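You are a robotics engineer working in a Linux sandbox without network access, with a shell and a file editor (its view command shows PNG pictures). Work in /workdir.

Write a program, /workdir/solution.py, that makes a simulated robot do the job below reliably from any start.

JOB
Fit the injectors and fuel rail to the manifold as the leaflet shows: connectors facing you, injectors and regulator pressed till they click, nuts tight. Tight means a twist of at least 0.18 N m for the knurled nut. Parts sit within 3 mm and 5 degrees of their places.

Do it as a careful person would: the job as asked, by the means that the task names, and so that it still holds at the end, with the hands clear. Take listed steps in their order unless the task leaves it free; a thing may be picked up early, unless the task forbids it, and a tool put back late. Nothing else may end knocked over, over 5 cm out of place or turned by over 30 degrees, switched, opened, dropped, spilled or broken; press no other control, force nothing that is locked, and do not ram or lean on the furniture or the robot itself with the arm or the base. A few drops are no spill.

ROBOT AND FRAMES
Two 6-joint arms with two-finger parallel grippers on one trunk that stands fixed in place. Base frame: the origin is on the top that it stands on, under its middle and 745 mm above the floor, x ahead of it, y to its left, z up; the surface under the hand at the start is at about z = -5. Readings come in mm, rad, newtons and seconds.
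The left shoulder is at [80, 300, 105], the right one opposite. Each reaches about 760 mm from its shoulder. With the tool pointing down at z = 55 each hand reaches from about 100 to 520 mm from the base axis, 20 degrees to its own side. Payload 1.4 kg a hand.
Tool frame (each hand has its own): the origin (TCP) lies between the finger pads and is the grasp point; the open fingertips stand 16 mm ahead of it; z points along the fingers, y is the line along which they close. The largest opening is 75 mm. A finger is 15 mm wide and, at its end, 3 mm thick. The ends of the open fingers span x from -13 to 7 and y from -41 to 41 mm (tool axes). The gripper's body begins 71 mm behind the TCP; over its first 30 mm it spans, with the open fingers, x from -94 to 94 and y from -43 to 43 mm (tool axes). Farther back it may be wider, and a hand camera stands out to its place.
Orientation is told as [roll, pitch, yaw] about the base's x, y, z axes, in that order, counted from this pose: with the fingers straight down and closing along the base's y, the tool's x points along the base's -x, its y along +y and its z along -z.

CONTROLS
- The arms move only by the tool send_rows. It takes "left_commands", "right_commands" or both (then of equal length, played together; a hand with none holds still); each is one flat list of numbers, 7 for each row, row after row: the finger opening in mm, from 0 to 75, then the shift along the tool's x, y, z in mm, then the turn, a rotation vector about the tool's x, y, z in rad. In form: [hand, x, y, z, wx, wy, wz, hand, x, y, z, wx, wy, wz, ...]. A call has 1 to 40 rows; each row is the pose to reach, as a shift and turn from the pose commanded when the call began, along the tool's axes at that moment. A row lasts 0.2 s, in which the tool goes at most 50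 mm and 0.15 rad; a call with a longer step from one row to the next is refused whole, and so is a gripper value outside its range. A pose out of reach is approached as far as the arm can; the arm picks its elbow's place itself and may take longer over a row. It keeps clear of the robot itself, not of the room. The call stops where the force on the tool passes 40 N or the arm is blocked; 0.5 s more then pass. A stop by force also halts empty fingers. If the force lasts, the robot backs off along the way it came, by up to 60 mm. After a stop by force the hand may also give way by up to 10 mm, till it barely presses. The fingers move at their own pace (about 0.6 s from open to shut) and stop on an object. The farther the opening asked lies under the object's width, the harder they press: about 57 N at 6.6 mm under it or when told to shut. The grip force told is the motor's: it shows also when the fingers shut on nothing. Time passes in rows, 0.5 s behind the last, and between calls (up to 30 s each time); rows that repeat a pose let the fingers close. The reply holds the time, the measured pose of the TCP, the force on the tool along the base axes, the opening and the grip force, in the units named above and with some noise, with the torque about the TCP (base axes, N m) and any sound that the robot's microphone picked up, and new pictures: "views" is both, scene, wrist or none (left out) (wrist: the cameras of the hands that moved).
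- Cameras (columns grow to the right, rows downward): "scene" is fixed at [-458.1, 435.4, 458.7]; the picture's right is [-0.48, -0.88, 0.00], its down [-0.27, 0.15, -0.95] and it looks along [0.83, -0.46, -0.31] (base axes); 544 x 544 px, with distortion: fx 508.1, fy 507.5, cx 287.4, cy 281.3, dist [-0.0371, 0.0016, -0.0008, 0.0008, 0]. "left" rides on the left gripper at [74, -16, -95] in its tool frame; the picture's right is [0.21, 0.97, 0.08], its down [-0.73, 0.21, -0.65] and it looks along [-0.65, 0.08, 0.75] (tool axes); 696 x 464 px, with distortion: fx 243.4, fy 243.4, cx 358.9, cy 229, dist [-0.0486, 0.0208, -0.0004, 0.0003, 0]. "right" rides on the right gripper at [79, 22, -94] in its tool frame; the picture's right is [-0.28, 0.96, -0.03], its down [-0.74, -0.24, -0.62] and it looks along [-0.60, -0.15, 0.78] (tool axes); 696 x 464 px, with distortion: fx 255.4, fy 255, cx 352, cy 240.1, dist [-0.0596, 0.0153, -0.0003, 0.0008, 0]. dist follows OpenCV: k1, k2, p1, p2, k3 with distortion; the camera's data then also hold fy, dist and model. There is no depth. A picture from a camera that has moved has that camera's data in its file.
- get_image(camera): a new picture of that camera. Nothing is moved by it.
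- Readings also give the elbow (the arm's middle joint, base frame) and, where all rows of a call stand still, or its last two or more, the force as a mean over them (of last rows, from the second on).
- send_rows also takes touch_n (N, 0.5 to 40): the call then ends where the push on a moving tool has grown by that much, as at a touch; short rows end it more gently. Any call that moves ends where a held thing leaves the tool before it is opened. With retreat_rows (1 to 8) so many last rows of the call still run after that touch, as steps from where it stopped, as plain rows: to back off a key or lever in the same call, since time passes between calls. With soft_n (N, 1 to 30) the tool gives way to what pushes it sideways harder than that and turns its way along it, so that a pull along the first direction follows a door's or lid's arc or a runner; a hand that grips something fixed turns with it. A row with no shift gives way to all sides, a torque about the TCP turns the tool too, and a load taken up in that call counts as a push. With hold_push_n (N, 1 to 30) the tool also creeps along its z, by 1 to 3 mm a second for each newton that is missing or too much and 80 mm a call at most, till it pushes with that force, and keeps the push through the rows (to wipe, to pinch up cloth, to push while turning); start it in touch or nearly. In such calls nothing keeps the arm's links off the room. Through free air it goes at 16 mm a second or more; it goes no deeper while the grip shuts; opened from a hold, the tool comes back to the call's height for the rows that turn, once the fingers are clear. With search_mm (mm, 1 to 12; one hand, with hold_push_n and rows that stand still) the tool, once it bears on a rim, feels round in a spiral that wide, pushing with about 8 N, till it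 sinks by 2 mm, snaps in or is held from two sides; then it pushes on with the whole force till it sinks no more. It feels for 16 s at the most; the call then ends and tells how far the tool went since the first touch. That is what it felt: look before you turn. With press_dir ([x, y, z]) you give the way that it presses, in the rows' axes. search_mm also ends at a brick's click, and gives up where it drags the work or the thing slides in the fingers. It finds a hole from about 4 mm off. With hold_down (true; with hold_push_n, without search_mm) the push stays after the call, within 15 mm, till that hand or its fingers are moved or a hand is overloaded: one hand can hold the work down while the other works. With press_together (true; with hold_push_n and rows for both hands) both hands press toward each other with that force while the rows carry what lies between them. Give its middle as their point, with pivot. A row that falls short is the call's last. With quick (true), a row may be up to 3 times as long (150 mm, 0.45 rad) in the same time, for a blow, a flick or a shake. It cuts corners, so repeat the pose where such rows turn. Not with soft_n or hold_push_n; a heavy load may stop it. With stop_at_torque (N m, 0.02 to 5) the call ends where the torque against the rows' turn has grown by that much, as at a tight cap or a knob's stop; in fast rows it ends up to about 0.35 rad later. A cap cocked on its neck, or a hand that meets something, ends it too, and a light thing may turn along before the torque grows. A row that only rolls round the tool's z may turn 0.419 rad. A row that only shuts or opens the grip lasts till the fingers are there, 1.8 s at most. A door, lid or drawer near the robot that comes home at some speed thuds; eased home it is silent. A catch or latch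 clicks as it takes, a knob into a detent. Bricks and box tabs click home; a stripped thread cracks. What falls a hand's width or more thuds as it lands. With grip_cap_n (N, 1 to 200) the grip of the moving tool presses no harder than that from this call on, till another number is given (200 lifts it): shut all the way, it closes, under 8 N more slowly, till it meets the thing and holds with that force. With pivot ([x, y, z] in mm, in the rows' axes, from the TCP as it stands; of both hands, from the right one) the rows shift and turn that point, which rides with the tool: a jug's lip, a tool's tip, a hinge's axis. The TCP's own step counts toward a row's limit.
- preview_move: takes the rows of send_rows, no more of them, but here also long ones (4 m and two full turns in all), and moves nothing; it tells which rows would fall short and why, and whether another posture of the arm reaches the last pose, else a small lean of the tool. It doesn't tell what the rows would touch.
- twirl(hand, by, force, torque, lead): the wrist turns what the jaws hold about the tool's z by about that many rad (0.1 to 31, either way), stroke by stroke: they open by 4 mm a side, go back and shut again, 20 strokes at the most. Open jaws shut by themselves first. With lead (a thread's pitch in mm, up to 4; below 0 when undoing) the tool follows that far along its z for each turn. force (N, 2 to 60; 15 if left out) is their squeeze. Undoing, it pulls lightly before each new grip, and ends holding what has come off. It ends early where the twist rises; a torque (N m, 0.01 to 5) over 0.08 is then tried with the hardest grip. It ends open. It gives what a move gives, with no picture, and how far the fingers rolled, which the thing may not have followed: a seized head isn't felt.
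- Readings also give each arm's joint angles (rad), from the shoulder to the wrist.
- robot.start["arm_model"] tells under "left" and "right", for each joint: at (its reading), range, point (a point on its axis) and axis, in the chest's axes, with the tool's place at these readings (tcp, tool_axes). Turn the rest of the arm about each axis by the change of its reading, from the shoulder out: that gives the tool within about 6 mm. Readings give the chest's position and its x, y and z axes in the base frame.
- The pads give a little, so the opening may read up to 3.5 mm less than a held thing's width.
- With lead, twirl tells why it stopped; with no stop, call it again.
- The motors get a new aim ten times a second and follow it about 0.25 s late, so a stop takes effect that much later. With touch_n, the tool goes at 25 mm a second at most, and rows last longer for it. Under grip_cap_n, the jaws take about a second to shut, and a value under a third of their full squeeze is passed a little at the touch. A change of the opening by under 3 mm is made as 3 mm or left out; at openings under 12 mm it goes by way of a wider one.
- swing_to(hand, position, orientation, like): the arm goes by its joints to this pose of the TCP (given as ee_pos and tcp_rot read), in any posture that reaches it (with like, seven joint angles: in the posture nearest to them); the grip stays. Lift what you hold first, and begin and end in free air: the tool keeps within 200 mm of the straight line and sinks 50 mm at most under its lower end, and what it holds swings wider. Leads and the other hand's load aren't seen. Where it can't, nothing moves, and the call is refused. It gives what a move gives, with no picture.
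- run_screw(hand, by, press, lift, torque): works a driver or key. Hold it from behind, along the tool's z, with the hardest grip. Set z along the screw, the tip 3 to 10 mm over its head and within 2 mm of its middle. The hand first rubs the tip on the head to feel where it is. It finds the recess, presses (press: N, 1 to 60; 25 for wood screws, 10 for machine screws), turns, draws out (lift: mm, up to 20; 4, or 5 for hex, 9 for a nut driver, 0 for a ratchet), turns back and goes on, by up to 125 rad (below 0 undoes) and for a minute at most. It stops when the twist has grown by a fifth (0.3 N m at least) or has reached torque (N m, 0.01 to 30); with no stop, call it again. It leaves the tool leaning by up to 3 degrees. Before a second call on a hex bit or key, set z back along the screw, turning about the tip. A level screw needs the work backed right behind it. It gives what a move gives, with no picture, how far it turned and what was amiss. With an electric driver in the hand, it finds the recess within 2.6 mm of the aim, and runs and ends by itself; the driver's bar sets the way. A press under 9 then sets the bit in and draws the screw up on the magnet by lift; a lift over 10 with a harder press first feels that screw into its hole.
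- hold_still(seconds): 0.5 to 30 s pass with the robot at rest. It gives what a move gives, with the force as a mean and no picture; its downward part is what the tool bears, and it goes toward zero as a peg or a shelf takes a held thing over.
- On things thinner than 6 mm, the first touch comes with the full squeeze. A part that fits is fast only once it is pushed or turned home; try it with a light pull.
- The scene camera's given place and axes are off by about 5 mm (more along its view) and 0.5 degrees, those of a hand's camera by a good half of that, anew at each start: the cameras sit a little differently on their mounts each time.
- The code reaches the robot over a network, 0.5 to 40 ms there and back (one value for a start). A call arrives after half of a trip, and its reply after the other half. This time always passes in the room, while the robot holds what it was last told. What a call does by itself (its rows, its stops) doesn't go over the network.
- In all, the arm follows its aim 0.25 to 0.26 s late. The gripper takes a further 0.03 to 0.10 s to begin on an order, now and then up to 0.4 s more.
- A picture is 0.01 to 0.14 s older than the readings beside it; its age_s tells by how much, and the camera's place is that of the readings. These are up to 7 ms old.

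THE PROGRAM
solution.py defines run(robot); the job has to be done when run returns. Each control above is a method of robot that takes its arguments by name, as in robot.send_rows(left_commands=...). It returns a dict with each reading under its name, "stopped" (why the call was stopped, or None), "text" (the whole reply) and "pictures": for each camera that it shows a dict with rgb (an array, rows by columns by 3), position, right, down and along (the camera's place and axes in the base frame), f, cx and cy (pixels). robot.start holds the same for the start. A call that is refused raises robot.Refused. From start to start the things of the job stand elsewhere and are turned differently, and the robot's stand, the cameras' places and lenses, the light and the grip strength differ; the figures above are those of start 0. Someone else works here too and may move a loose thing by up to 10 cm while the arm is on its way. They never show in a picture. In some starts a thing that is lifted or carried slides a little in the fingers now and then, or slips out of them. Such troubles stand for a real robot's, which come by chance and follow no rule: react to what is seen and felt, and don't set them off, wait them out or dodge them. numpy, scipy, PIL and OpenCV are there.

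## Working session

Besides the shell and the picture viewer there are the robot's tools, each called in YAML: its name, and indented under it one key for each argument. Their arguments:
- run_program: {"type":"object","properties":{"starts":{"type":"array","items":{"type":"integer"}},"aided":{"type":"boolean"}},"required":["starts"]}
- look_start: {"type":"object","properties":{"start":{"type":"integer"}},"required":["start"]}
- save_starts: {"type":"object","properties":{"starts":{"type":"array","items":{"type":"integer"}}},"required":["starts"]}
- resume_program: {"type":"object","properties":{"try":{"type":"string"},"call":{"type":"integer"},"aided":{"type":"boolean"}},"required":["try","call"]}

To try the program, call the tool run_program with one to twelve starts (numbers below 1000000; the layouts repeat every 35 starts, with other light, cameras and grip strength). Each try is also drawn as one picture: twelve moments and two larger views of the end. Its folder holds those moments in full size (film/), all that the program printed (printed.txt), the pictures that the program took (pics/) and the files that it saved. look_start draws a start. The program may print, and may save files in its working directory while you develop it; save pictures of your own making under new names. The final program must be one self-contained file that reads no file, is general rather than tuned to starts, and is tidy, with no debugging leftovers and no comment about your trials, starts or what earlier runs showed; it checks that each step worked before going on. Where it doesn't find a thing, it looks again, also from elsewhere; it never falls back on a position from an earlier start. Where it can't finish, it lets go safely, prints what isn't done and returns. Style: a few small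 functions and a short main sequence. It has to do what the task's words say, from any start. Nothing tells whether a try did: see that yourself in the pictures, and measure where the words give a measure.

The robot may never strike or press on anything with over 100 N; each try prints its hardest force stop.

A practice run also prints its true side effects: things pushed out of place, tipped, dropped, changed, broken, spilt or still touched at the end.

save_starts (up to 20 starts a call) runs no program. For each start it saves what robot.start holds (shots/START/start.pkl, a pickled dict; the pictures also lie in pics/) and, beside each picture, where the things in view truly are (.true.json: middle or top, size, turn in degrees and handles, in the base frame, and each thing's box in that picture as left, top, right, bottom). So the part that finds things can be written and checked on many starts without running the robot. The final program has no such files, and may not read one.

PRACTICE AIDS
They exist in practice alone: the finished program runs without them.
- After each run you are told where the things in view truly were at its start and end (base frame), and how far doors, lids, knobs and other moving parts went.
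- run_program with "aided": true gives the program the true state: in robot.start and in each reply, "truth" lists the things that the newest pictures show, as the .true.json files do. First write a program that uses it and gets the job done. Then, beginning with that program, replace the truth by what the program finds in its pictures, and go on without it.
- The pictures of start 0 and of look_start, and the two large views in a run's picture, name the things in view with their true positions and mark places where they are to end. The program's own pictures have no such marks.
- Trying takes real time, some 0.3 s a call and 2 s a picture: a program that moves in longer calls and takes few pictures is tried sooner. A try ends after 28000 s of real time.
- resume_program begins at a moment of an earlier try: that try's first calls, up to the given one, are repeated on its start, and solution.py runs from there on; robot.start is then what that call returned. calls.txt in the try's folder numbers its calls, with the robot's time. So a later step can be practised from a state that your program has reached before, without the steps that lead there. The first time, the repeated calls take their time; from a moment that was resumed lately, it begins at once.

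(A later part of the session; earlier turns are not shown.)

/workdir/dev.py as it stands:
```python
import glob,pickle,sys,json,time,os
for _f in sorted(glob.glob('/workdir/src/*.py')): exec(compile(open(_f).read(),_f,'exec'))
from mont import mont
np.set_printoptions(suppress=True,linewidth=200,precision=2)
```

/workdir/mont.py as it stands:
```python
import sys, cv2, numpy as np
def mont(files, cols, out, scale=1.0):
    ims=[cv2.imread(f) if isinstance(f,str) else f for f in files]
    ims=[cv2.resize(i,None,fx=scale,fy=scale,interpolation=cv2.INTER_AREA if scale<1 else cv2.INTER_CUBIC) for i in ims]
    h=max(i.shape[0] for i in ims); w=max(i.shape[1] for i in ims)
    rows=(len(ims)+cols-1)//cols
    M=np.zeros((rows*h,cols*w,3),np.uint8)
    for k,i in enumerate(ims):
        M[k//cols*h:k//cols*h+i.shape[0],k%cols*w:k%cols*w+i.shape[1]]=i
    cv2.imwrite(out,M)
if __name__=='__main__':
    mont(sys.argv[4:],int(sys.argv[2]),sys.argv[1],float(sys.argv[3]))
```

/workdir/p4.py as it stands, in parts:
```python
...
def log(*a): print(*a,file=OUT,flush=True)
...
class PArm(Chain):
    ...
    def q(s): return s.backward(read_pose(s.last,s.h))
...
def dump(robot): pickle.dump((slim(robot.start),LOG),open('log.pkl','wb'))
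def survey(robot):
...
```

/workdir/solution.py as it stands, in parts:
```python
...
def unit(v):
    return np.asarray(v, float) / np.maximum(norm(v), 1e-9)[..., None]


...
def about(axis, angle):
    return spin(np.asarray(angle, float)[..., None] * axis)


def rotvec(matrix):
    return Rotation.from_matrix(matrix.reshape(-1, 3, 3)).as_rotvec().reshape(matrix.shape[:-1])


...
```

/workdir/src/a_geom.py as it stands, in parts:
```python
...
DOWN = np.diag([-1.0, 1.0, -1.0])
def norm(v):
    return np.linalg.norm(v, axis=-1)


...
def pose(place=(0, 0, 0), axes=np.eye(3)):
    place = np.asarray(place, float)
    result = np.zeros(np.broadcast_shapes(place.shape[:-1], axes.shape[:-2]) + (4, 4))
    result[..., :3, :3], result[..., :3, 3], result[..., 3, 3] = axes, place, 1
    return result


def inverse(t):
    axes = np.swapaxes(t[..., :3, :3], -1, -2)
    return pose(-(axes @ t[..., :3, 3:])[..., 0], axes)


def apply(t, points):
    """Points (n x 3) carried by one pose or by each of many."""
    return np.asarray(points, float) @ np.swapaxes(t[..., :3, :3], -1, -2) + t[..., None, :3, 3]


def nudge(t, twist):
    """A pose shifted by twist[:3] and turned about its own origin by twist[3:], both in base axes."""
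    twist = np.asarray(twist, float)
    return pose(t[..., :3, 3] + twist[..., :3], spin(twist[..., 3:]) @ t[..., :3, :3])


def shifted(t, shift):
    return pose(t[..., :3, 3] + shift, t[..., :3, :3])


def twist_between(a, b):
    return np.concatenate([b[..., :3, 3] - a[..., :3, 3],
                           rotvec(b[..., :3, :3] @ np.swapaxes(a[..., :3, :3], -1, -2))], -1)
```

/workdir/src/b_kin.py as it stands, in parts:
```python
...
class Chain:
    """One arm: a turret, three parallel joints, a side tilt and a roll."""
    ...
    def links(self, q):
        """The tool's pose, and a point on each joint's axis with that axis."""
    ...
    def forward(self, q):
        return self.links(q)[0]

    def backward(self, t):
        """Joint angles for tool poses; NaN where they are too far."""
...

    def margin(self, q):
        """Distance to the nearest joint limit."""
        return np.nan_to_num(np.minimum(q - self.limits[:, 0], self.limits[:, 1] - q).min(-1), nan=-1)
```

```bash
cd /workdir
cat > cal_test.py <<'E'
from dev import *
import p4defs
def mount0(st,h,c):
    pic=st;u,_,v=np.linalg.svd(np.array([pic['right'],pic['down'],pic['along']],float).T);return pose(pic['position'],u@v)
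def load(d):
    st,LOG=pickle.load(open(d+'/log.pkl','rb'));C=[l for l in LOG if l['tag']=='cal'];K={h:Chain(st,h) for h in('left','right')}
    for l in C: l['cam']=mount0(l['pic'],0,0);l['T']=p4defs.read_pose(l['state'],l['hand'])
    M={}
    for h in K:
        m=np.array([inverse(l['T'])@l['cam'] for l in C if l['hand']==h]);M[h]=nudge(m[0],twist_between(m[0],m).mean(0))
    for l in C: l['q']=K[l['hand']].backward(l['cam']@inverse(M[l['hand']]));l['lag']=l['aim']-l['q']
    return st,C,K,M
def matches(C):
    F=[];sift=cv2.SIFT_create(2000,contrastThreshold=.015)
    from vis0 import Cam
    for l in C:
        c=Cam(l['pic']);g=cv2.createCLAHE(2,(6,4)).apply(cv2.cvtColor(c.rgb,cv2.COLOR_RGB2GRAY))
        k,d=sift.detectAndCompute(g,None);F.append((c.norm(np.array([x.pt for x in k])-.25),np.sqrt(d/d.sum(1,keepdims=True))))
    out=[]
    for i,j in itertools.combinations(range(len(C)),2):
        if C[i]['cam'][:3,2]@C[j]['cam'][:3,2]<.3: continue
        S=F[i][1]@F[j][1].T;b=S.argmax(1);best=S.max(1);mut=S.argmax(0)[b]==np.arange(len(b));S[np.arange(len(b)),b]=0
        ok=mut&(1-best<.6*(1-S.max(1)))&(norm(F[i][0]-F[j][0][b])>.02);A,B=F[i][0][ok],F[j][0][b[ok]]
        if len(A)<15: continue
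        _,m=cv2.findEssentialMat(A,B,np.eye(3),cv2.USAC_ACCURATE,.999,1/250)
        if m is not None and m.sum()>=12:
            k=np.flatnonzero(m);k=k[::len(k)//60+1];out+=[(i,j,*a,1,*b,1) for a,b in zip(A[k],B[k])]
    return np.array(out)
def tau(k,q):
    T,Pt,A=k.links(q);com=[(Pt[:,1]+Pt[:,2])/2,(Pt[:,2]+Pt[:,3])/2,Pt[:,4],Pt[:,4]+T[:,:3,2]*60];m=[1.2,1.0,.5,.8];last=[1,2,3,5]
    return np.stack([sum(mm*9.81e-3*(np.cross(c-Pt[:,i],-Z)*A[:,i]).sum(1) for c,mm,L in zip(com,m,last) if i<=L) for i in range(6)],1)
def fit(d,use=(1,1,1),verbose=True):
    st,C,K,M=load(d)
    if not os.path.exists(d+'/m.npy'): np.save(d+'/m.npy',matches(C))
    m=np.load(d+'/m.npy');i,j=m[:,:2].astype(int).T;q=np.array([l['q'] for l in C]);lag=np.tanh(np.array([l['lag'] for l in C])/.002);H=np.array([l['hand'] for l in C])
    tq={h:tau(K[h],q[H==h]) for h in K}
    sd=np.tile(np.r_[[.04]*6,[3]*3,[.005]*3,[2*use[0]]*3,[.002*use[1]]*6,np.array([0,.002,.002,.01,.01,.01])*use[2]],2)
    def cams(x):
        P=np.zeros((len(C),4,4))
        for h,a in zip(K,(x*sd).reshape(2,-1)):
            P[H==h]=shifted(K[h].forward(q[H==h]+a[:6]+a[15:21]*lag[H==h]+a[21:27]*tq[h]),a[12:15])@nudge(M[h],a[6:12])
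        return P
    def res(x,sc):
        P=cams(x);a=(P[i,:3,:3]@m[:,2:5,None])[...,0];b=(P[j,:3,:3]@m[:,5:8,None])[...,0];t=P[j,:3,3]-P[i,:3,3]
        na=np.cross(t,a);nb=np.cross(t,b);e=250*(na*b).sum(1)/np.sqrt((na**2).sum(1)+(nb**2).sum(1))
        return np.r_[np.sign(e)*sc*np.sqrt(np.log1p((e/sc)**2))/2,x] if sc else e
    x=np.zeros(len(sd))
    for sc in(10,2,.6): x=least_squares(res,x,args=(sc,),method='lm',max_nfev=8*len(x)).x
    e=res(x,0)
    if verbose:
      print(d,use,len(m),'cross',(H[i]!=H[j]).sum(),'med px %.3f'%np.median(abs(e)),'inl %.2f'%np.mean(abs(e)<1.5))
      for a in (x*sd).reshape(2,-1): print('  off',np.degrees(a[:6]),'cam',a[6:9],np.degrees(a[9:12]),'base',a[12:15],'lash',a[15:21]*1e3,'flex',a[22:]*1e3)
    return C,cams(x)
if __name__=='__main__':
    for d in sys.argv[1:]:
        for use in((0,0,0),(1,1,1)): fit(d,use)
E
cat > p4defs.py <<'E'
from dev import *
def read_pose(r,h): return pose(r[h+'_ee_pos'],Rotation.from_euler('xyz',r[h+'_tcp_rot']).as_matrix()@DOWN)
E
time python3 cal_test.py runs/008_start* runs/006_start1
```

```text
runs/008_start15 (0, 0, 0) 10553 cross 3144 med px 0.672 inl 0.84
  off [-3.95  0.84  0.8   3.67 -4.18  2.84] cam [-2.2  -0.75  3.18] [-0.16 -0.26 -0.03] base [0. 0. 0.] lash [0. 0. 0. 0. 0. 0.] flex [0. 0. 0. 0. 0.]
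  off [ 2.27  0.98 -1.47 -0.36  0.45  3.28] cam [ 0.11  1.51 -4.13] [ 0.17 -0.17  0.02] base [0. 0. 0.] lash [0. 0. 0. 0. 0. 0.] flex [0. 0. 0. 0. 0.]
runs/008_start15 (1, 1, 1) 10553 cross 3144 med px 0.294 inl 0.96
  off [-3.5   0.22  0.39  4.07 -4.14  2.95] cam [-3.78 -1.1   3.27] [-0.07  0.2  -0.02] base [ 0.42  3.47 -1.72] lash [-3.04 -1.38 -0.89 -0.59 -0.95  0.4 ] flex [ 1.32 -1.24  9.91  8.75  0.  ]
  off [ 2.26  0.5  -1.18 -0.67  0.46  3.21] cam [-0.3   0.96 -4.25] [0.07 0.03 0.03] base [-0.42 -3.47  1.72] lash [-2.83 -0.93 -0.02 -0.89 -0.34 -0.68] flex [ 0.96  0.25  3.73 13.03  0.  ]
runs/008_start2 (0, 0, 0) 9837 cross 2852 med px 0.539 inl 0.87
  off [ 0.64  0.66 -0.6   0.91 -1.52  1.69] cam [-1.47  0.52 -2.24] [ 0.09  0.11 -0.03] base [0. 0. 0.] lash [0. 0. 0. 0. 0. 0.] flex [0. 0. 0. 0. 0.]
  off [-0.31  0.55 -0.77  3.5   2.14 -1.07] cam [-5.35 -1.04  0.57] [ 0.17 -0.14 -0.01] base [0. 0. 0.] lash [0. 0. 0. 0. 0. 0.] flex [0. 0. 0. 0. 0.]
runs/008_start2 (1, 1, 1) 9837 cross 2852 med px 0.328 inl 0.95
  off [ 0.61  0.07 -0.24  0.96 -1.56  1.69] cam [-2.83  0.91  0.15] [ 0.11  0.25 -0.04] base [-0.06  0.56 -0.43] lash [-1.6  -1.17 -0.2  -0.89  0.   -0.81] flex [ 1.14 -1.07  4.93 15.8   0.  ]
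  off [-0.18  0.28 -1.15  3.29  2.17 -1.18] cam [-5.84 -1.55  2.17] [ 0.11  0.07 -0.  ] base [ 0.06 -0.56  0.43] lash [-3.22 -0.12  0.42 -1.34 -0.61 -1.98] flex [ 0.93  1.95  4.39 13.15  0.  ]
runs/008_start22 (0, 0, 0) 10925 cross 3518 med px 0.559 inl 0.87
  off [ 0.16  0.76 -0.77 -1.18  0.07  2.94] cam [ 6.23 -0.39 -7.79] [ 0.2  -0.15 -0.06] base [0. 0. 0.] lash [0. 0. 0. 0. 0. 0.] flex [0. 0. 0. 0. 0.]
  off [-0.18  0.52 -0.67 -0.57  0.73  0.34] cam [-2.06  2.02  1.55] [ 0.36 -0.44 -0.04] base [0. 0. 0.] lash [0. 0. 0. 0. 0. 0.] flex [0. 0. 0. 0. 0.]
runs/008_start22 (1, 1, 1) 10925 cross 3518 med px 0.292 inl 0.96
  off [ 0.32  0.29 -1.02 -1.    0.07  2.89] cam [ 4.44 -0.41 -6.23] [ 0.23  0.17 -0.05] base [-0.04  0.79 -0.81] lash [-2.64 -0.93  0.14 -1.14 -0.05 -1.62] flex [ 0.86  0.26  6.85 16.69  0.  ]
  off [-0.16 -0.15  0.1  -1.18  0.74  0.24] cam [-2.73  1.06  1.07] [ 0.21 -0.15 -0.03] base [ 0.04 -0.79  0.81] lash [-3.05 -0.62 -0.13 -1.44 -0.34 -1.39] flex [ 0.97  0.33  4.29 14.97  0.  ]
runs/008_start7 (0, 0, 0) 11564 cross 3287 med px 0.632 inl 0.86
  off [ 0.65 -0.07 -1.47  4.06  2.06  3.21] cam [-1.75 -0.45 -2.86] [-0.48 -0.38 -0.04] base [0. 0. 0.] lash [0. 0. 0. 0. 0. 0.] flex [0. 0. 0. 0. 0.]
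  off [-1.08  0.29 -1.3   4.36 -2.51 -1.1 ] cam [-1.6   2.34 -1.34] [ 0.06 -0.36 -0.07] base [0. 0. 0.] lash [0. 0. 0. 0. 0. 0.] flex [0. 0. 0. 0. 0.]
runs/008_start7 (1, 1, 1) 11564 cross 3287 med px 0.309 inl 0.97
  off [ 0.8  -0.3  -1.08  3.38  2.13  3.13] cam [-2.57  0.43 -2.5 ] [-0.35 -0.15 -0.05] base [-0.14  0.37  0.78] lash [-3.97 -1.55 -1.06 -1.94 -1.24 -1.66] flex [1.02 0.82 4.48 7.68 0.  ]
  off [-1.07  0.07 -0.74  3.53 -2.48 -1.24] cam [-1.04  1.7  -1.85] [-0.01 -0.31 -0.05] base [ 0.14 -0.37 -0.78] lash [-3.13 -1.24 -1.68 -1.73 -0.36 -0.36] flex [0.49 1.06 4.48 5.15 0.  ]Traceback (most recent call last):
  File "/workdir/cal_test.py", line 56, in <module>
    for use in((0,0,0),(1,1,1)): fit(d,use)
                                 ~~~^^^^^^^
  File "/workdir/cal_test.py", line 33, in fit
    st,C,K,M=load(d)
             ~~~~^^^
  File "/workdir/cal_test.py", line 11, in load
    for l in C: l['q']=K[l['hand']].backward(l['cam']@inverse(M[l['hand']]));l['lag']=l['aim']-l['q']
                                                                                      ~^^^^^^^
KeyError: 'aim'

real	1m32.579s
user	2m32.863s
sys	0m1.042s
```

```bash
cd /workdir; python3 - <<'E'
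s=open('src/b_kin.py').read()
a=s.index('    def margin')
s=s[:a]+'''    def weight(self, q):
        """Roughly the torques (N m) that the arm's own weight puts on the joints."""
        tool, points, turns = self.links(q)
        centres = np.stack([points[..., 1:3, :].mean(-2), points[..., 2:4, :].mean(-2), points[..., 4, :],
                            points[..., 4, :] + 60 * tool[..., :3, 2]], -2)
        borne = np.array([12, 10, 5, 8]) * (np.arange(6)[:, None] <= [1, 2, 3, 5])
        moments = borne @ centres - borne.sum(1)[:, None] * points
        return (np.cross(moments, -Z) * turns).sum(-1) / 1000
'''
open('src/b_kin.py','w').write(s)
E
cat > src/c_arm.py <<'E'


# ---------------------------------------------------------------- arms and cameras

STIFFNESS = np.array([80.0, 80, 80, 10, 10, 10])
FRICTION_LAG = np.array([6.0, 11, 11, 8, 8, 6]) / 1000
# Joint offsets, play, flex, camera mount twist and base shift: usual values and how much they vary.
USUAL_ERRORS = np.r_[[0] * 6, np.array([-3, -1, -0.5, -1.2, -0.5, -1, 0, 1, 0.5, 4.5, 12, 0]) / 1000, [0] * 9]
ERROR_SPREAD = np.r_[[0.04] * 6, [0.001] * 6, np.array([0, 0.5, 1, 2, 4, 0]) / 1000, [3] * 3, [0.005] * 3, [1] * 3]


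class Unfinished(Exception):
    """A step that could not be done."""


def read_tool(reply, name):
    return pose(reply[name + "_ee_pos"], Rotation.from_euler("xyz", reply[name + "_tcp_rot"]).as_matrix() @ DOWN)


def read_camera(shot):
    u, _, v = np.linalg.svd(np.array([shot["right"], shot["down"], shot["along"]], float).T)
    return pose(shot["position"], u @ v)


class Picture:
    """A hand camera's picture, with the state of the arm that took it."""

    def __init__(self, arm, shot):
        self.arm, self.rgb, self.opening = arm, shot["rgb"], arm.width
        self.lens = np.array([[shot["f"], 0, shot["cx"]], [0, shot.get("fy", shot["f"]), shot["cy"]], [0, 0, 1]])
        self.distortion = np.array(shot.get("dist", np.zeros(5)), float)
        self.motors = arm.backward(read_camera(shot) @ inverse(arm.told_mount))
        self.lag = arm.aim - self.motors
        self.locate()

    def locate(self):
        self.joints = self.arm.true_joints(self.motors, self.lag)
        self.tool = self.arm.tool_at(self.joints)
        self.pose = self.tool @ self.arm.mount

    @property
    def eye(self):
        return self.pose[:3, 3]

    def project(self, points):
        local = (points - self.eye) @ self.pose[:3, :3]
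        x, y = np.moveaxis(np.clip(local[..., :2] / np.maximum(local[..., 2:], 1), -2.2, 2.2), -1, 0)
        k1, k2, p1, p2, k3 = self.distortion
        r = x * x + y * y
        gain = 1 + r * (k1 + r * (k2 + r * k3))
        bent = [x * gain + 2 * p1 * x * y + p2 * (r + 2 * x * x), y * gain + p1 * (r + 2 * y * y) + 2 * p2 * x * y]
        return np.stack(bent, -1) * self.lens.diagonal()[:2] + self.lens[:2, 2]

    def sights(self, pixels):
        """Directions of pixels in the camera's axes."""
        flat = cv2.undistortPointsIter(np.asarray(pixels, float).reshape(-1, 1, 2), self.lens, self.distortion,
                                       None, None, (cv2.TERM_CRITERIA_COUNT, 12, 0))[:, 0]
        return np.c_[flat, np.ones(len(flat))]

    def rays(self, pixels):
        return unit(self.sights(pixels) @ self.pose[:3, :3].T)


class Arm(Chain):
    """An arm that is driven in true joint angles, which differ from its motors' by self.errors."""

    def __init__(self, robot, name):
        super().__init__(robot.start, name)
        self.robot, self.name, self.errors = robot, name, USUAL_ERRORS.copy()
        self.reply, self.opening, self.part, self.grip = robot.start, 75.0, None, None
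        self.told_mount = inverse(read_tool(robot.start, name)) @ read_camera(robot.start["pictures"][name])
        self.aim, self.aim_known = self.motors, False

    @property
    def motors(self):
        return self.backward(read_tool(self.reply, self.name))

    @property
    def joints(self):
        return self.true_joints(self.motors, self.aim - self.motors)

    @property
    def tool(self):
        return self.tool_at(self.joints)

    @property
    def mount(self):
        return nudge(self.told_mount, self.errors[18:24])

    @property
    def width(self):
        return self.reply[self.name + "_gripper_width"]

    def true_joints(self, motors, lag):
        offset, play, flex = self.errors[:18].reshape(3, 6)
        return motors + offset + play * np.tanh(lag / 0.002) + flex * self.weight(motors)

    def motors_for(self, q):
        return q - self.errors[:6] - self.errors[12:18] * self.weight(q)

    def tool_at(self, q):
        return shifted(self.forward(q), self.errors[24:])

    def joints_for(self, tool):
        return self.backward(shifted(tool, -self.errors[24:]))

    def margin(self, q):
        """Distance to the nearest joint limit; negative where q is out of reach."""
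        q = q - self.errors[:6]
        return np.nan_to_num(np.minimum(q - self.limits[:, 0], self.limits[:, 1] - q).min(-1), nan=-1)

    def look(self):
        return Picture(self, self.robot.get_image(camera=self.name)["pictures"][self.name])

    def play(self, aims, opening=None, **options):
        """Sends motor angles, one set a row. Tells whether all rows ran."""
        self.opening = self.opening if opening is None else float(np.clip(opening, 0, 75))
        aims = np.clip(aims, self.limits[:, 0] + 0.004, self.limits[:, 1] - 0.004)
        for first in range(0, len(aims), 40):
            chunk = aims[first:first + 40]
            steps = inverse(self.forward(self.aim)) @ self.forward(chunk)
            rows = np.c_[np.full(len(chunk), self.opening), steps[:, :3, 3], rotvec(steps[:, :3, :3])]
            self.reply = self.robot.send_rows(**{self.name + "_commands": rows.ravel().tolist()}, **options)
            self.aim = chunk[-1]
            if self.reply["stopped"] or "short" in self.reply["text"]:
                self.aim, self.aim_known = self.motors, False
                return False
        return True

    def glide(self, aims, speed=35.0, rest=0, **options):
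        """Moves through motor angles at so many mm a row, easing in and out."""
        corners = np.vstack([self.aim, aims])
        dense = np.vstack([np.linspace(a, b, 12, endpoint=False) for a, b in itertools.pairwise(corners)] + [corners[-1]])
        tools = self.forward(dense)
        steps = twist_between(tools[:-1], tools[1:])
        way = np.r_[0, np.cumsum(np.maximum(norm(steps[:, :3]), 320 * norm(steps[:, 3:])) + 1e-6)]
        count = int(way[-1] / speed + 1.9)
        pace = np.minimum(1, np.minimum(np.arange(count) + 0.6, count - np.arange(count) - 0.5) / 1.3)
        marks = np.cumsum(pace) / pace.sum() * way[-1]
        rows = np.stack([np.interp(np.r_[marks, [way[-1]] * rest], way, column) for column in dense.T], 1)
        return self.play(rows, **options)

    def recall_aim(self):
        """In free air, tells the robot an aim outright, so that later rows start from a known one."""
        t = self.forward(self.aim)
        turn = Rotation.from_matrix(t[:3, :3] @ DOWN).as_euler("xyz")
        try:
            self.reply = self.robot.swing_to(hand=self.name, position=t[:3, 3].tolist(), orientation=turn.tolist())
            self.aim_known = True
        except self.robot.Refused:
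            self.aim_known = False
E
cat > src/d_cal.py <<'E'


# ---------------------------------------------------------------- self-calibration

# Motor angles from which a hand camera sees its half of the bench; both arms use them, mirrored.
SURVEY = np.array([
    [0.47, 0.35, 1.47, 1.37, 0.80, 1.17], [0.51, 0.39, 1.25, 1.04, 0.85, 1.77], [-0.25, 0.26, 1.25, 1.44, 0.95, 1.83],
    [-0.39, 0.37, 1.46, 1.34, 0.78, 1.40], [0.35, -0.50, 2.17, 0.92, 0.99, 1.89], [-0.70, -0.80, 2.31, 1.16, 0.90, 1.89],
    [-0.65, -0.28, 1.99, 1.17, 0.81, 1.45], [-0.55, -0.18, 1.70, 1.40, 1.37, 0.28], [-0.16, -0.65, 2.20, 1.40, 2.40, -0.56],
    [0.14, -0.16, 1.99, 1.35, 2.25, -1.85], [0.18, 0.20, 1.61, 1.43, 2.28, -1.39], [-0.03, 0.33, 1.34, 1.27, 1.98, -1.81],
    [0.66, -0.42, 2.12, 1.36, 2.36, -1.53], [0.92, 0.16, 1.73, 1.43, 2.40, -1.53], [0.60, 0.10, 1.40, 1.45, 1.57, 0.00],
    [0.10, 0.10, 1.40, 1.45, 1.57, 0.00]])
PARK = np.array([-0.3, -0.6, 1.9, 1.3, 1.57, 0.0])


def survey(arms):
    """Lifts both hands clear, and has each take pictures of its half of the bench."""
    for arm in arms:
        arm.glide([arm.aim - [0, 0.25, 0, 0, 0, 0]], opening=0)
        arm.recall_aim()
        arm.glide([PARK])
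    pictures = []
    for arm in arms:
        for aim in SURVEY:
            arm.glide([aim], speed=40, rest=1)
            pictures.append(arm.look())
        arm.glide([PARK])
    return pictures


def features(picture):
    grey = cv2.createCLAHE(2, (6, 4)).apply(cv2.cvtColor(picture.rgb, cv2.COLOR_RGB2GRAY))
    points, looks = cv2.SIFT_create(2000, contrastThreshold=0.015).detectAndCompute(grey, None)
    return picture.sights(np.array([p.pt for p in points]) - 0.25), np.sqrt(looks / looks.sum(1, keepdims=True))


def matches(pictures):
    """Pairs of picture numbers, and the directions in which both see one point."""
    found, pairs = [features(p) for p in pictures], []
    for i, j in itertools.combinations(range(len(pictures)), 2):
        if pictures[i].pose[:3, 2] @ pictures[j].pose[:3, 2] < 0.3:
            continue
        alike = found[i][1] @ found[j][1].T
        mate, best = alike.argmax(1), alike.max(1)
        good = alike.argmax(0)[mate] == np.arange(len(mate))
        alike[np.arange(len(mate)), mate] = 0
        good &= (1 - best < 0.6 * (1 - alike.max(1))) & (norm(found[i][0] - found[j][0][mate]) > 0.02)
        a, b = found[i][0][good], found[j][0][mate[good]]
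        if len(a) >= 15:
            mask = cv2.findEssentialMat(a[:, :2], b[:, :2], np.eye(3), cv2.USAC_ACCURATE, 0.999, 0.004)[1]
            kept = np.flatnonzero(mask) if mask is not None and mask.sum() >= 12 else []
            pairs += [np.r_[i, j, a[k], b[k]] for k in kept[::len(kept) // 60 + 1]]
    pairs = np.array(pairs)
    return pairs[:, 0].astype(int), pairs[:, 1].astype(int), pairs[:, 2:5], pairs[:, 5:]


def calibrate(arms, pictures):
    """Sets the arms' errors so that rays to matched points meet. Returns those points."""
    i, j, a, b = matches(pictures)
    motors, lags = np.array([p.motors for p in pictures]), np.array([p.lag for p in pictures])

    def rays(x):
        poses = np.zeros((len(pictures), 4, 4))
        for arm, part in zip(arms, x.reshape(2, -1)):
            arm.errors, own = USUAL_ERRORS + ERROR_SPREAD * part, [p.arm is arm for p in pictures]
            poses[own] = arm.tool_at(arm.true_joints(motors[own], lags[own])) @ arm.mount
        return (poses[i, :3, 3], poses[j, :3, 3] - poses[i, :3, 3],
                np.einsum("nab,nb->na", poses[i, :3, :3], a), np.einsum("nab,nb->na", poses[j, :3, :3], b))

    def misses(x):
        _, baseline, u, v = rays(x)
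        across = np.cross(baseline, u)
        return 250 * (across * v).sum(1) / np.hypot(norm(across), norm(np.cross(baseline, v)))

    def residuals(x, scale):
        miss = misses(x) / scale
        return np.r_[np.sign(miss) * scale * np.sqrt(np.log1p(miss ** 2)) / 2, x]

    x = np.zeros(2 * len(USUAL_ERRORS))
    for scale in (10, 2, 0.6):
        x = least_squares(residuals, x, args=(scale,), method="lm", ftol=1e-5).x
    if np.median(abs(misses(x))) > 1:
        raise Unfinished("the cameras could not be calibrated")
    eye, baseline, u, v = rays(x)
    for picture in pictures:
        picture.locate()
    normal = np.cross(u, v)
    points = eye + u * ((np.cross(baseline, v) * normal).sum(1) / norm(normal) ** 2)[:, None]
    return points[(abs(misses(x)) < 1) & (norm(np.cross(unit(u), unit(v))) > 0.2)]
E
cat > dbg.py <<'E'

import pickle,time
OUT=open('out.txt','w')
def log(*a): print(*a,file=OUT,flush=True)
np.set_printoptions(suppress=True,linewidth=200,precision=2)
def slim(r): return {k:v for k,v in r.items() if k!='pictures'}
LOG=[]
def keep(p,tag,**kw):
    LOG.append(dict(tag=tag,hand=p.arm.name,errors=p.arm.errors.copy(),told_mount=p.arm.told_mount,**{k:v for k,v in p.__dict__.items() if k in('rgb','opening','lens','distortion','motors','lag','pose','tool','joints')},**kw));return p
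def dump(robot,**kw): pickle.dump((slim(robot.start),LOG,kw),open('log.pkl','wb'))
E
cat > p5.py <<'E'
def run(robot):
    arms=[Arm(robot,h) for h in('left','right')];L,R=arms
    pics=survey(arms);pts=calibrate(arms,pics)
    for p in pics: keep(p,'cal')
    truth=robot.start['truth'];rng=np.random.default_rng(0)
    box=lambda xs,ys,zs:[[x,y,z] for x in xs for y in ys for z in zs]
    H=np.array([[0,0,16],[0,0,-10]]+box([-60,0],[-25,25],[-30])+box([-94,-44,10],[-45,0,45],[-65,-110,-170])+box([50,95],[-35,0,35],[-75,-115]))
    def free(a,q):
        P=apply(a.tool_at(q),H).reshape(-1,3)
        if (a.margin(q)<.05).any() or P[:,2].min()<22 or (P[:,0]>520+P[:,2]*.3).any() or norm(P[:,:2]).min()<100 or norm(P[:,:2]-a.base[:2]).min()<85: return False
        if ((abs(P[:,0]-410)<100)&(abs(P[:,1]+35)<190)&(P[:,2]<70)).any(): return False
        for c in([402,33],[424,-112]):
            if ((norm(P[:,:2]-c)<55)&(P[:,2]<165)).any(): return False
        for t in truth:
            c=np.array(t['centre']);d=P[:,:2]-c[:2];u=about(Z,np.radians(t['yaw']))[:2,:2]
            half=np.array(t['size'][:2])/2 if t['tilt']==0 else np.array([45,45])
            if t['name']!='leaflet' and ((abs(d@u)<half+35).all(1)&(P[:,2]<t['foot_top_z'][1]+22)).any(): return False
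        return True
    def shoot(a,target,n,tag,dist=(95,150),zmax=200):
        got=[]
        for _ in range(12000):
            d=unit(np.r_[rng.normal(size=2),rng.uniform(-1.5,-.25)]);eye=target-d*rng.uniform(*dist)
            if any(d@g>.9 for g in got): continue
            v=unit([rng.uniform(-.6,.6),rng.uniform(-.6,-.25),1]);Rc=about(d,rng.uniform(0,6.3))@Rotation.align_vectors([d],[v])[0].as_matrix()
            T=pose(eye,Rc)@inverse(a.mount);q=a.joints_for(T)
            if a.margin(q)<.08 or not free(a,q[None]): continue
            up=q-[0,.42,0,0,0,0];via=home
            if not free(a,np.r_[np.linspace(up,q,8),np.linspace(via,up,12)]): continue
            a.glide(a.motors_for(np.array([up,q])),rest=1);keep(a.look(),tag);a.glide(a.motors_for(np.array([up,via])));got.append(d)
            if len(got)==n:break
        log(tag,len(got))
    home=np.array([.3,-.2,1.6,1.2,1.57,0])
    R.glide([home])
    for t,n,tag in(([304,-335,16],7,'reg'),([462,-227,3],4,'nut'),([495,-430,30],4,'spacer'),([311,-59,9],4,'inj'),([272,-215,25],7,'railR'),([250,-80,25],6,'railM'),([400,-150,35],7,'manR'),([424,-112,125],4,'stud')): shoot(R,np.array(t,float),n,tag)
    R.glide([PARK]);L.glide([home])
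    for t,n,tag in(([223,158,5],7,'inj'),([251,224,1],4,'seal'),([222,70,25],6,'railL'),([365,65,35],6,'manL')): shoot(L,np.array(t,float),n,tag)
    # the right gripper, seen by the left camera
    T=pose([285,125,215],about(Z,-1.0)@about(Y,-.95)@DOWN);L.glide([L.motors_for(L.joints_for(T))],rest=1);cam=L.tool@L.mount
    n=0;got=[]
    for _ in range(20000):
        c=apply(cam,[unit([rng.uniform(-.8,.8),rng.uniform(-.55,-.3),1])*rng.uniform(200,260)])[0];T=pose(c,Rotation.random(random_state=rng).as_matrix())@pose([20,0,50]);q=R.joints_for(T)
        if R.margin(q)<.08: continue
        view=unit(apply(inverse(T),[cam[:3,3]])[0]);path=np.linspace(PARK,q,10)
        if any(view@g>.93 for g in got) or not free(R,path) or norm(apply(R.tool_at(path),H).reshape(-1,1,3)-apply(L.tool,H)).min()<60: continue
        R.glide([R.motors_for(q)],opening=75 if n%3 else 20,rest=3);keep(L.look(),'grip',other=R.tool,w=R.width,omount=R.mount);R.glide([PARK]);got.append(view);n+=1
        if n==12:break
    log('grip',n)
    dump(robot,pts=pts)
E
cat src/*.py dbg.py p5.py > solution.py
```

```text
(no output)
```

run_program:
  starts: [1]
  aided: true

```text
start 1: the program ran to its end; ended at 600 s after 244 calls; force stops 0; side effects: none; picture: runs/009_start1/film.png
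truly, at the start (base frame, mm): injector seal middle [407.0, 311.0, 1.0], turned -155.0 degrees; injector seal middle [186.0, 238.0, 1.0], turned 130.0 degrees; injector seal middle [111.0, -56.0, 1.0], turned -12.0 degrees; injector seal middle [251.0, 224.0, 1.0], turned 132.0 degrees; fuel rail middle [248.0, -72.0, 20.0], turned -80.0 degrees; rail spacer middle [495.0, -430.0, 30.0], turned -70.0 degrees; rail spacer middle [517.0, -23.0, 30.0], turned 126.0 degrees; orange injector middle [144.0, 318.0, 5.0], turned 10.0 degrees; orange injector middle [107.0, 166.0, 5.0], turned 137.0 degrees; orange injector middle [223.0, 158.0, 5.0], turned 106.0 degrees; orange injector middle [311.0, -59.0, 9.0], turned 177.0 degrees; knurled nut middle [462.0, -227.0, 3.0], turned 24.0 degrees; pressure regulator middle [304.0, -335.0, 16.0], turned 32.0 degrees; injector stand middle [372.0, 261.0, 10.0], turned -43.0 degrees; regulator stand middle [384.0, -275.0, 6.0], turned -67.0 degrees; leaflet middle [632.0, 56.0, 127.0], turned -81.0 degrees
truly, at the end (base frame, mm): injector seal middle [186.0, 238.0, 1.0], turned 130.0 degrees; injector seal middle [111.0, -56.0, 1.0], turned -12.0 degrees; injector seal middle [191.0, 197.0, 1.0], turned 129.0 degrees; fuel rail middle [248.0, -72.0, 20.0], turned -80.0 degrees; rail spacer middle [495.0, -430.0, 30.0], turned -70.0 degrees; rail spacer middle [517.0, -23.0, 30.0], turned 126.0 degrees; orange injector middle [144.0, 318.0, 5.0], turned 10.0 degrees; orange injector middle [107.0, 166.0, 5.0], turned 137.0 degrees; orange injector middle [223.0, 158.0, 5.0], turned 106.0 degrees; orange injector middle [311.0, -59.0, 9.0], turned 177.0 degrees; knurled nut middle [462.0, -227.0, 3.0], turned 24.0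 degrees; pressure regulator middle [304.0, -335.0, 16.0], turned 32.0 degrees; injector stand middle [372.0, 261.0, 10.0], turned -43.0 degrees; regulator stand middle [384.0, -275.0, 6.0], turned -67.0 degrees; leaflet middle [632.0, 56.0, 127.0], turned -81.0 degrees
```

```bash
cd /workdir; d=$(ls -d runs/* | tail -1); echo $d; cat $d/out.txt | tr '\n' ';'
cat >> dev.py <<'E'
class FakeRobot:
    def __init__(s,st): s.start=st
def load_log(d):
    st,LOG,kw=pickle.load(open(d+'/log.pkl','rb'));arms={}
    for h in('left','right'):
        a=Arm.__new__(Arm);Chain.__init__(a,st,h);a.name=h;a.reply=st;a.part=a.grip=None;a.opening=0;arms[h]=a
    P=[]
    for l in LOG:
        p=Picture.__new__(Picture);p.__dict__.update(l);p.arm=arms[l['hand']];p.arm.errors=l['errors'];p.arm.told_mount=l['told_mount'];P.append(p)
    return st,arms,P,kw
E
python3 - $d <<'E'
from dev import *
st,arms,P,kw=load_log(sys.argv[1])
mont([cv2.convertScaleAbs(p.rgb[:300,:,::-1][::-1,::-1],alpha=1.8) for p in P if p.tag=='grip'][:10],2,'v/a.png')
E
```

```text
runs/009_start1
reg 4;nut 4;spacer 4;inj 3;railR 6;railM 6;manR 4;stud 4;inj 7;seal 4;railL 6;manL 4;grip 0;Traceback (most recent call last):
  File "<stdin>", line 3, in <module>
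  File "/workdir/mont.py", line 5, in mont
    h=max(i.shape[0] for i in ims); w=max(i.shape[1] for i in ims)
ValueError: max() iterable argument is empty
```

View /workdir/v/a.png

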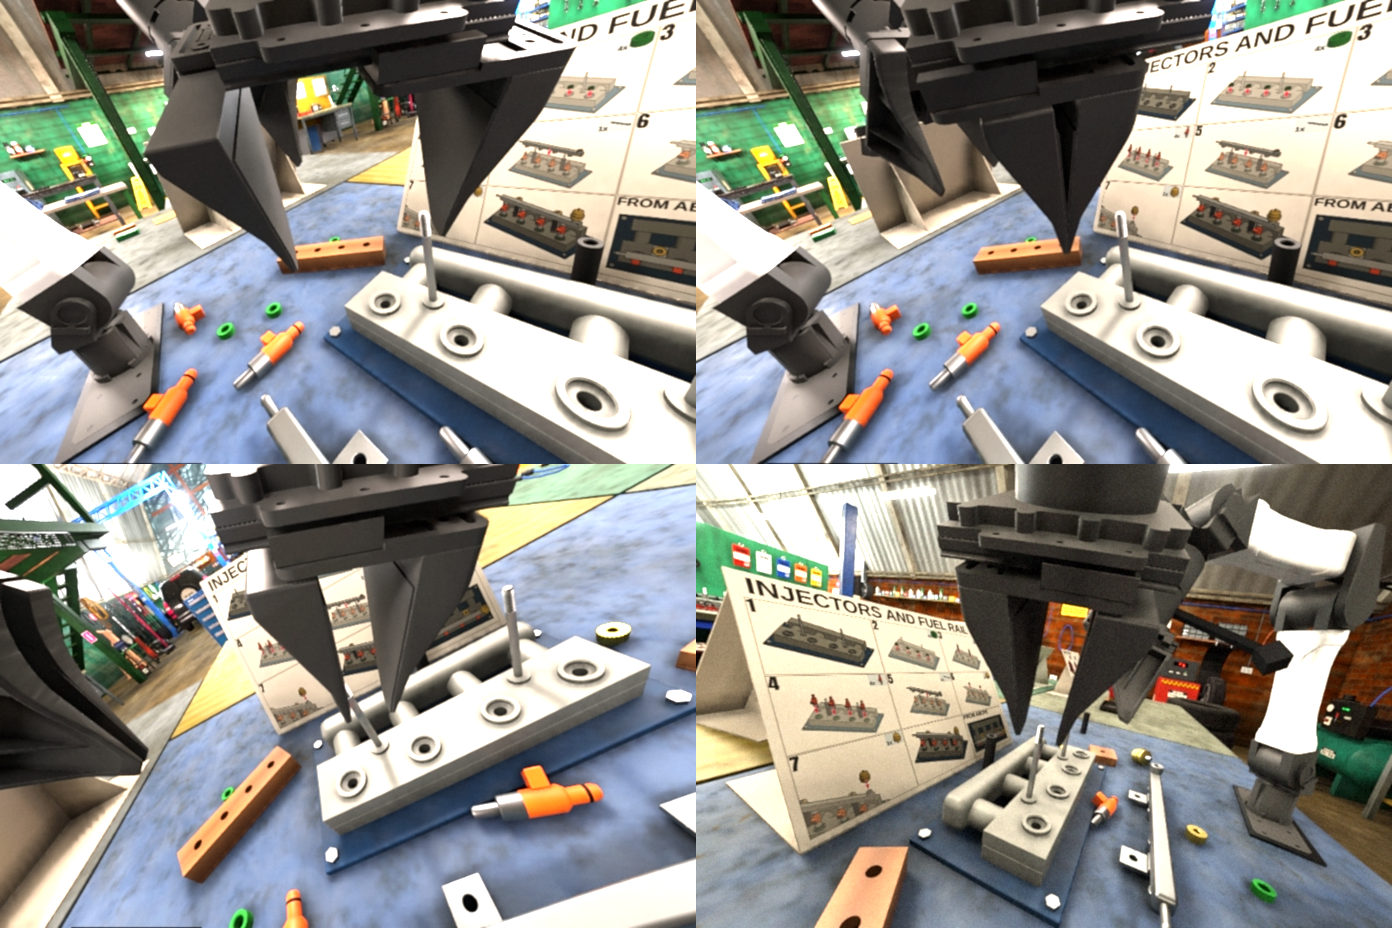

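```bash
cd /workdir; python3 - <<'E'
from dev import *
st,arms,P,kw=load_log('runs/009_start1')
open('err1.py','w').write('ERR1='+repr({h:a.errors.tolist() for h,a in arms.items()})+'\n')
def crop(p,c,size,out=330):
    # virtual pinhole view centred on c, upright
    z=unit(c-p.eye);x=unit(np.cross(z,Z));y=np.cross(z,x);g=np.linspace(-size/2,size/2,out);U,V=np.meshgrid(g,g)
    uv=p.project(c+U[...,None]*x+V[...,None]*y).astype(np.float32);return cv2.remap(p.rgb[...,::-1],uv[...,0],uv[...,1],cv2.INTER_CUBIC)
ims=[]
for tag,c,s,h,sl in(('reg',[304,-335,16],80,'right',slice(0,4)),('nut',[462,-227,3],45,'right',slice(0,2)),('inj',[223,158,5],110,'left',slice(0,4)),('stud',[424,-112,120],60,'right',slice(0,2)),('seal',[191,197,1],45,'left',slice(0,1)),('spacer',[495,-430,30],90,'right',slice(0,1)),('railR',[272,-205,25],130,'right',slice(0,4)),('railL',[222,50,25],140,'left',slice(0,4)),('manL',[365,65,35],70,'left',slice(0,2))):
    ims+=[crop(p,np.array(c,float),s,300) for p in P if p.tag==tag and p.hand==h][sl]
mont(ims,6,'v/b.png')
E
cat err1.py > p6.py; cat >> p6.py <<'E'
def run(robot):
    arms=[Arm(robot,h) for h in('left','right')];L,R=arms;rng=np.random.default_rng(0)
    for arm in arms:
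        arm.errors=np.array(ERR1[arm.name]);arm.glide([arm.aim - [0, 0.25, 0, 0, 0, 0]], opening=0);arm.recall_aim();arm.glide([PARK])
    box=lambda xs,ys,zs:[[x,y,z] for x in xs for y in ys for z in zs]
    H=np.array([[0,0,16],[0,0,-10]]+box([-60,0],[-25,25],[-30])+box([-94,-44,10],[-45,0,45],[-65,-110,-170])+box([50,95],[-35,0,35],[-75,-115]))
    def free(a,q):
        P=apply(a.tool_at(q),H).reshape(-1,3)
        return not((a.margin(q)<.05).any() or P[:,2].min()<100 or (P[:,0]>500).any() or norm(P[:,:2]).min()<100 or ((P[:,0]>340)&(P[:,2]<165)).any())
    n=0;got=[]
    for lp,yaw,pit in(([285,135,215],-1.2,-.95),([270,150,200],-1.4,-1.3)):
      T=pose(lp,about(Z,yaw)@about(Y,pit)@DOWN);log(L.margin(L.joints_for(T)));L.glide([L.motors_for(L.joints_for(T))],rest=1);cam=L.tool@L.mount;k=0
      for _ in range(20000):
        c=apply(cam,[unit([rng.uniform(-.8,.8),rng.uniform(-.55,-.3),1])*rng.uniform(200,270)])[0];T=pose(c,Rotation.random(random_state=rng).as_matrix())@pose([20,0,50]);q=R.joints_for(T)
        if R.margin(q)<.08: continue
        view=unit(apply(inverse(T),[cam[:3,3]])[0]);path=np.linspace(PARK,q,10)
        if any(view@g>.93 for g in got) or not free(R,path) or norm(apply(R.tool_at(path),H).reshape(-1,1,3)-apply(L.tool,H)).min()<55: continue
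        R.glide([R.motors_for(q)],opening=75 if n%3 else 20,rest=3);keep(L.look(),'grip',other=R.tool,w=R.width,omount=R.mount);R.glide([PARK]);got.append(view);n+=1;k+=1
        if k==7:break
    log('grip',n)
    dump(robot)
E
cat src/*.py dbg.py p6.py > solution.py
```

```text
(no output)
```

View /workdir/v/b.png

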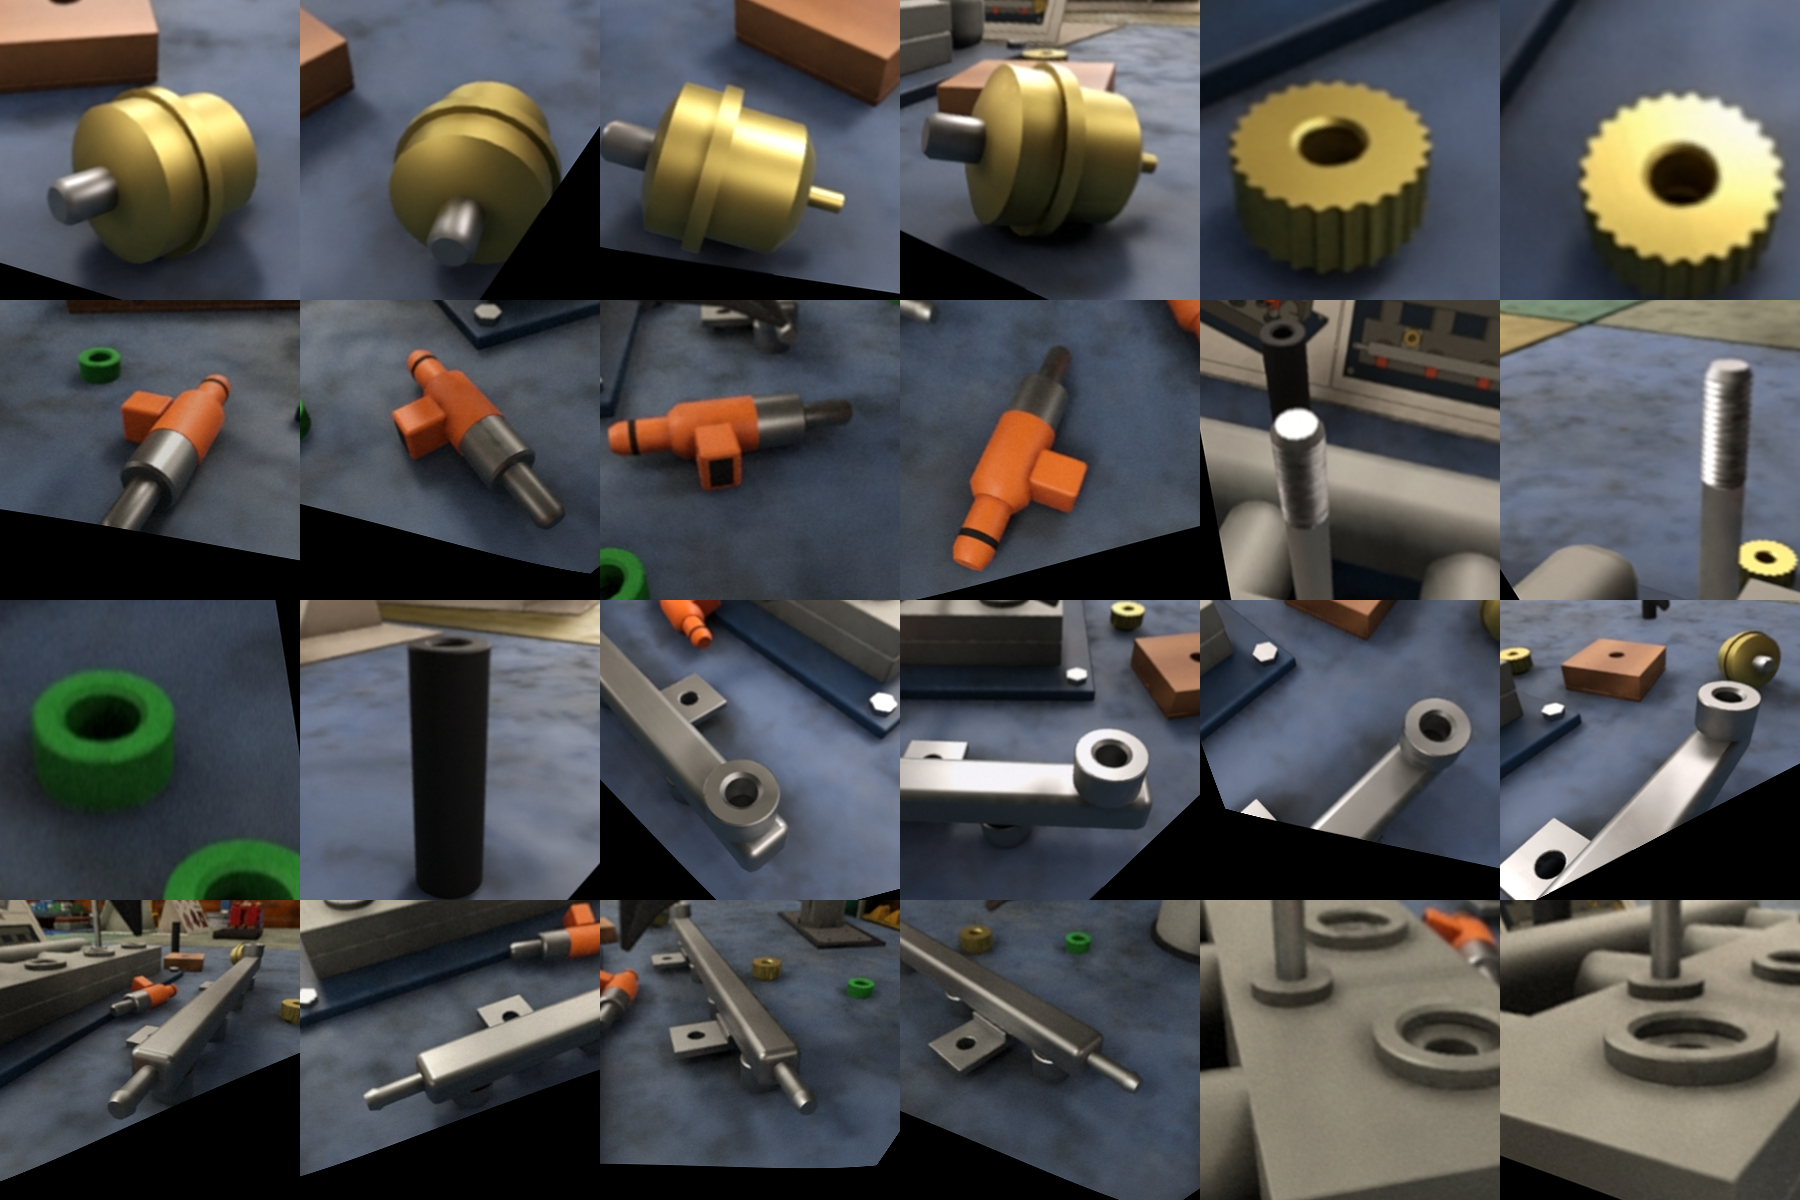

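run_program:
  starts: [1]
  aided: true

```text
start 1: the program ran to its end; ended at 148 s after 50 calls; force stops 0; side effects: none; picture: runs/010_start1/film.png
truly, at the start (base frame, mm): injector seal middle [407.0, 311.0, 1.0], turned -155.0 degrees; injector seal middle [186.0, 238.0, 1.0], turned 130.0 degrees; injector seal middle [111.0, -56.0, 1.0], turned -12.0 degrees; injector seal middle [251.0, 224.0, 1.0], turned 132.0 degrees; fuel rail middle [248.0, -72.0, 20.0], turned -80.0 degrees; rail spacer middle [495.0, -430.0, 30.0], turned -70.0 degrees; rail spacer middle [517.0, -23.0, 30.0], turned 126.0 degrees; orange injector middle [144.0, 318.0, 5.0], turned 10.0 degrees; orange injector middle [107.0, 166.0, 5.0], turned 137.0 degrees; orange injector middle [223.0, 158.0, 5.0], turned 106.0 degrees; orange injector middle [311.0, -59.0, 9.0], turned 177.0 degrees; knurled nut middle [462.0, -227.0, 3.0], turned 24.0 degrees; pressure regulator middle [304.0, -335.0, 16.0], turned 32.0 degrees; injector stand middle [372.0, 261.0, 10.0], turned -43.0 degrees; regulator stand middle [384.0, -275.0, 6.0], turned -67.0 degrees; leaflet middle [632.0, 56.0, 127.0], turned -81.0 degrees
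truly, at the end (base frame, mm): injector seal middle [111.0, -56.0, 1.0], turned -12.0 degrees; fuel rail middle [248.0, -72.0, 20.0], turned -80.0 degrees; rail spacer middle [495.0, -430.0, 30.0], turned -70.0 degrees; rail spacer middle [517.0, -23.0, 30.0], turned 126.0 degrees; orange injector middle [144.0, 318.0, 5.0], turned 10.0 degrees; orange injector middle [107.0, 166.0, 5.0], turned 137.0 degrees; orange injector middle [311.0, -59.0, 9.0], turned 177.0 degrees; knurled nut middle [462.0, -227.0, 3.0], turned 24.0 degrees; pressure regulator middle [304.0, -335.0, 16.0], turned 32.0 degrees; injector stand middle [372.0, 261.0, 10.0], turned -43.0 degrees; regulator stand middle [384.0, -275.0, 6.0], turned -67.0 degrees; leaflet middle [632.0, 56.0, 127.0], turned -81.0 degrees
```

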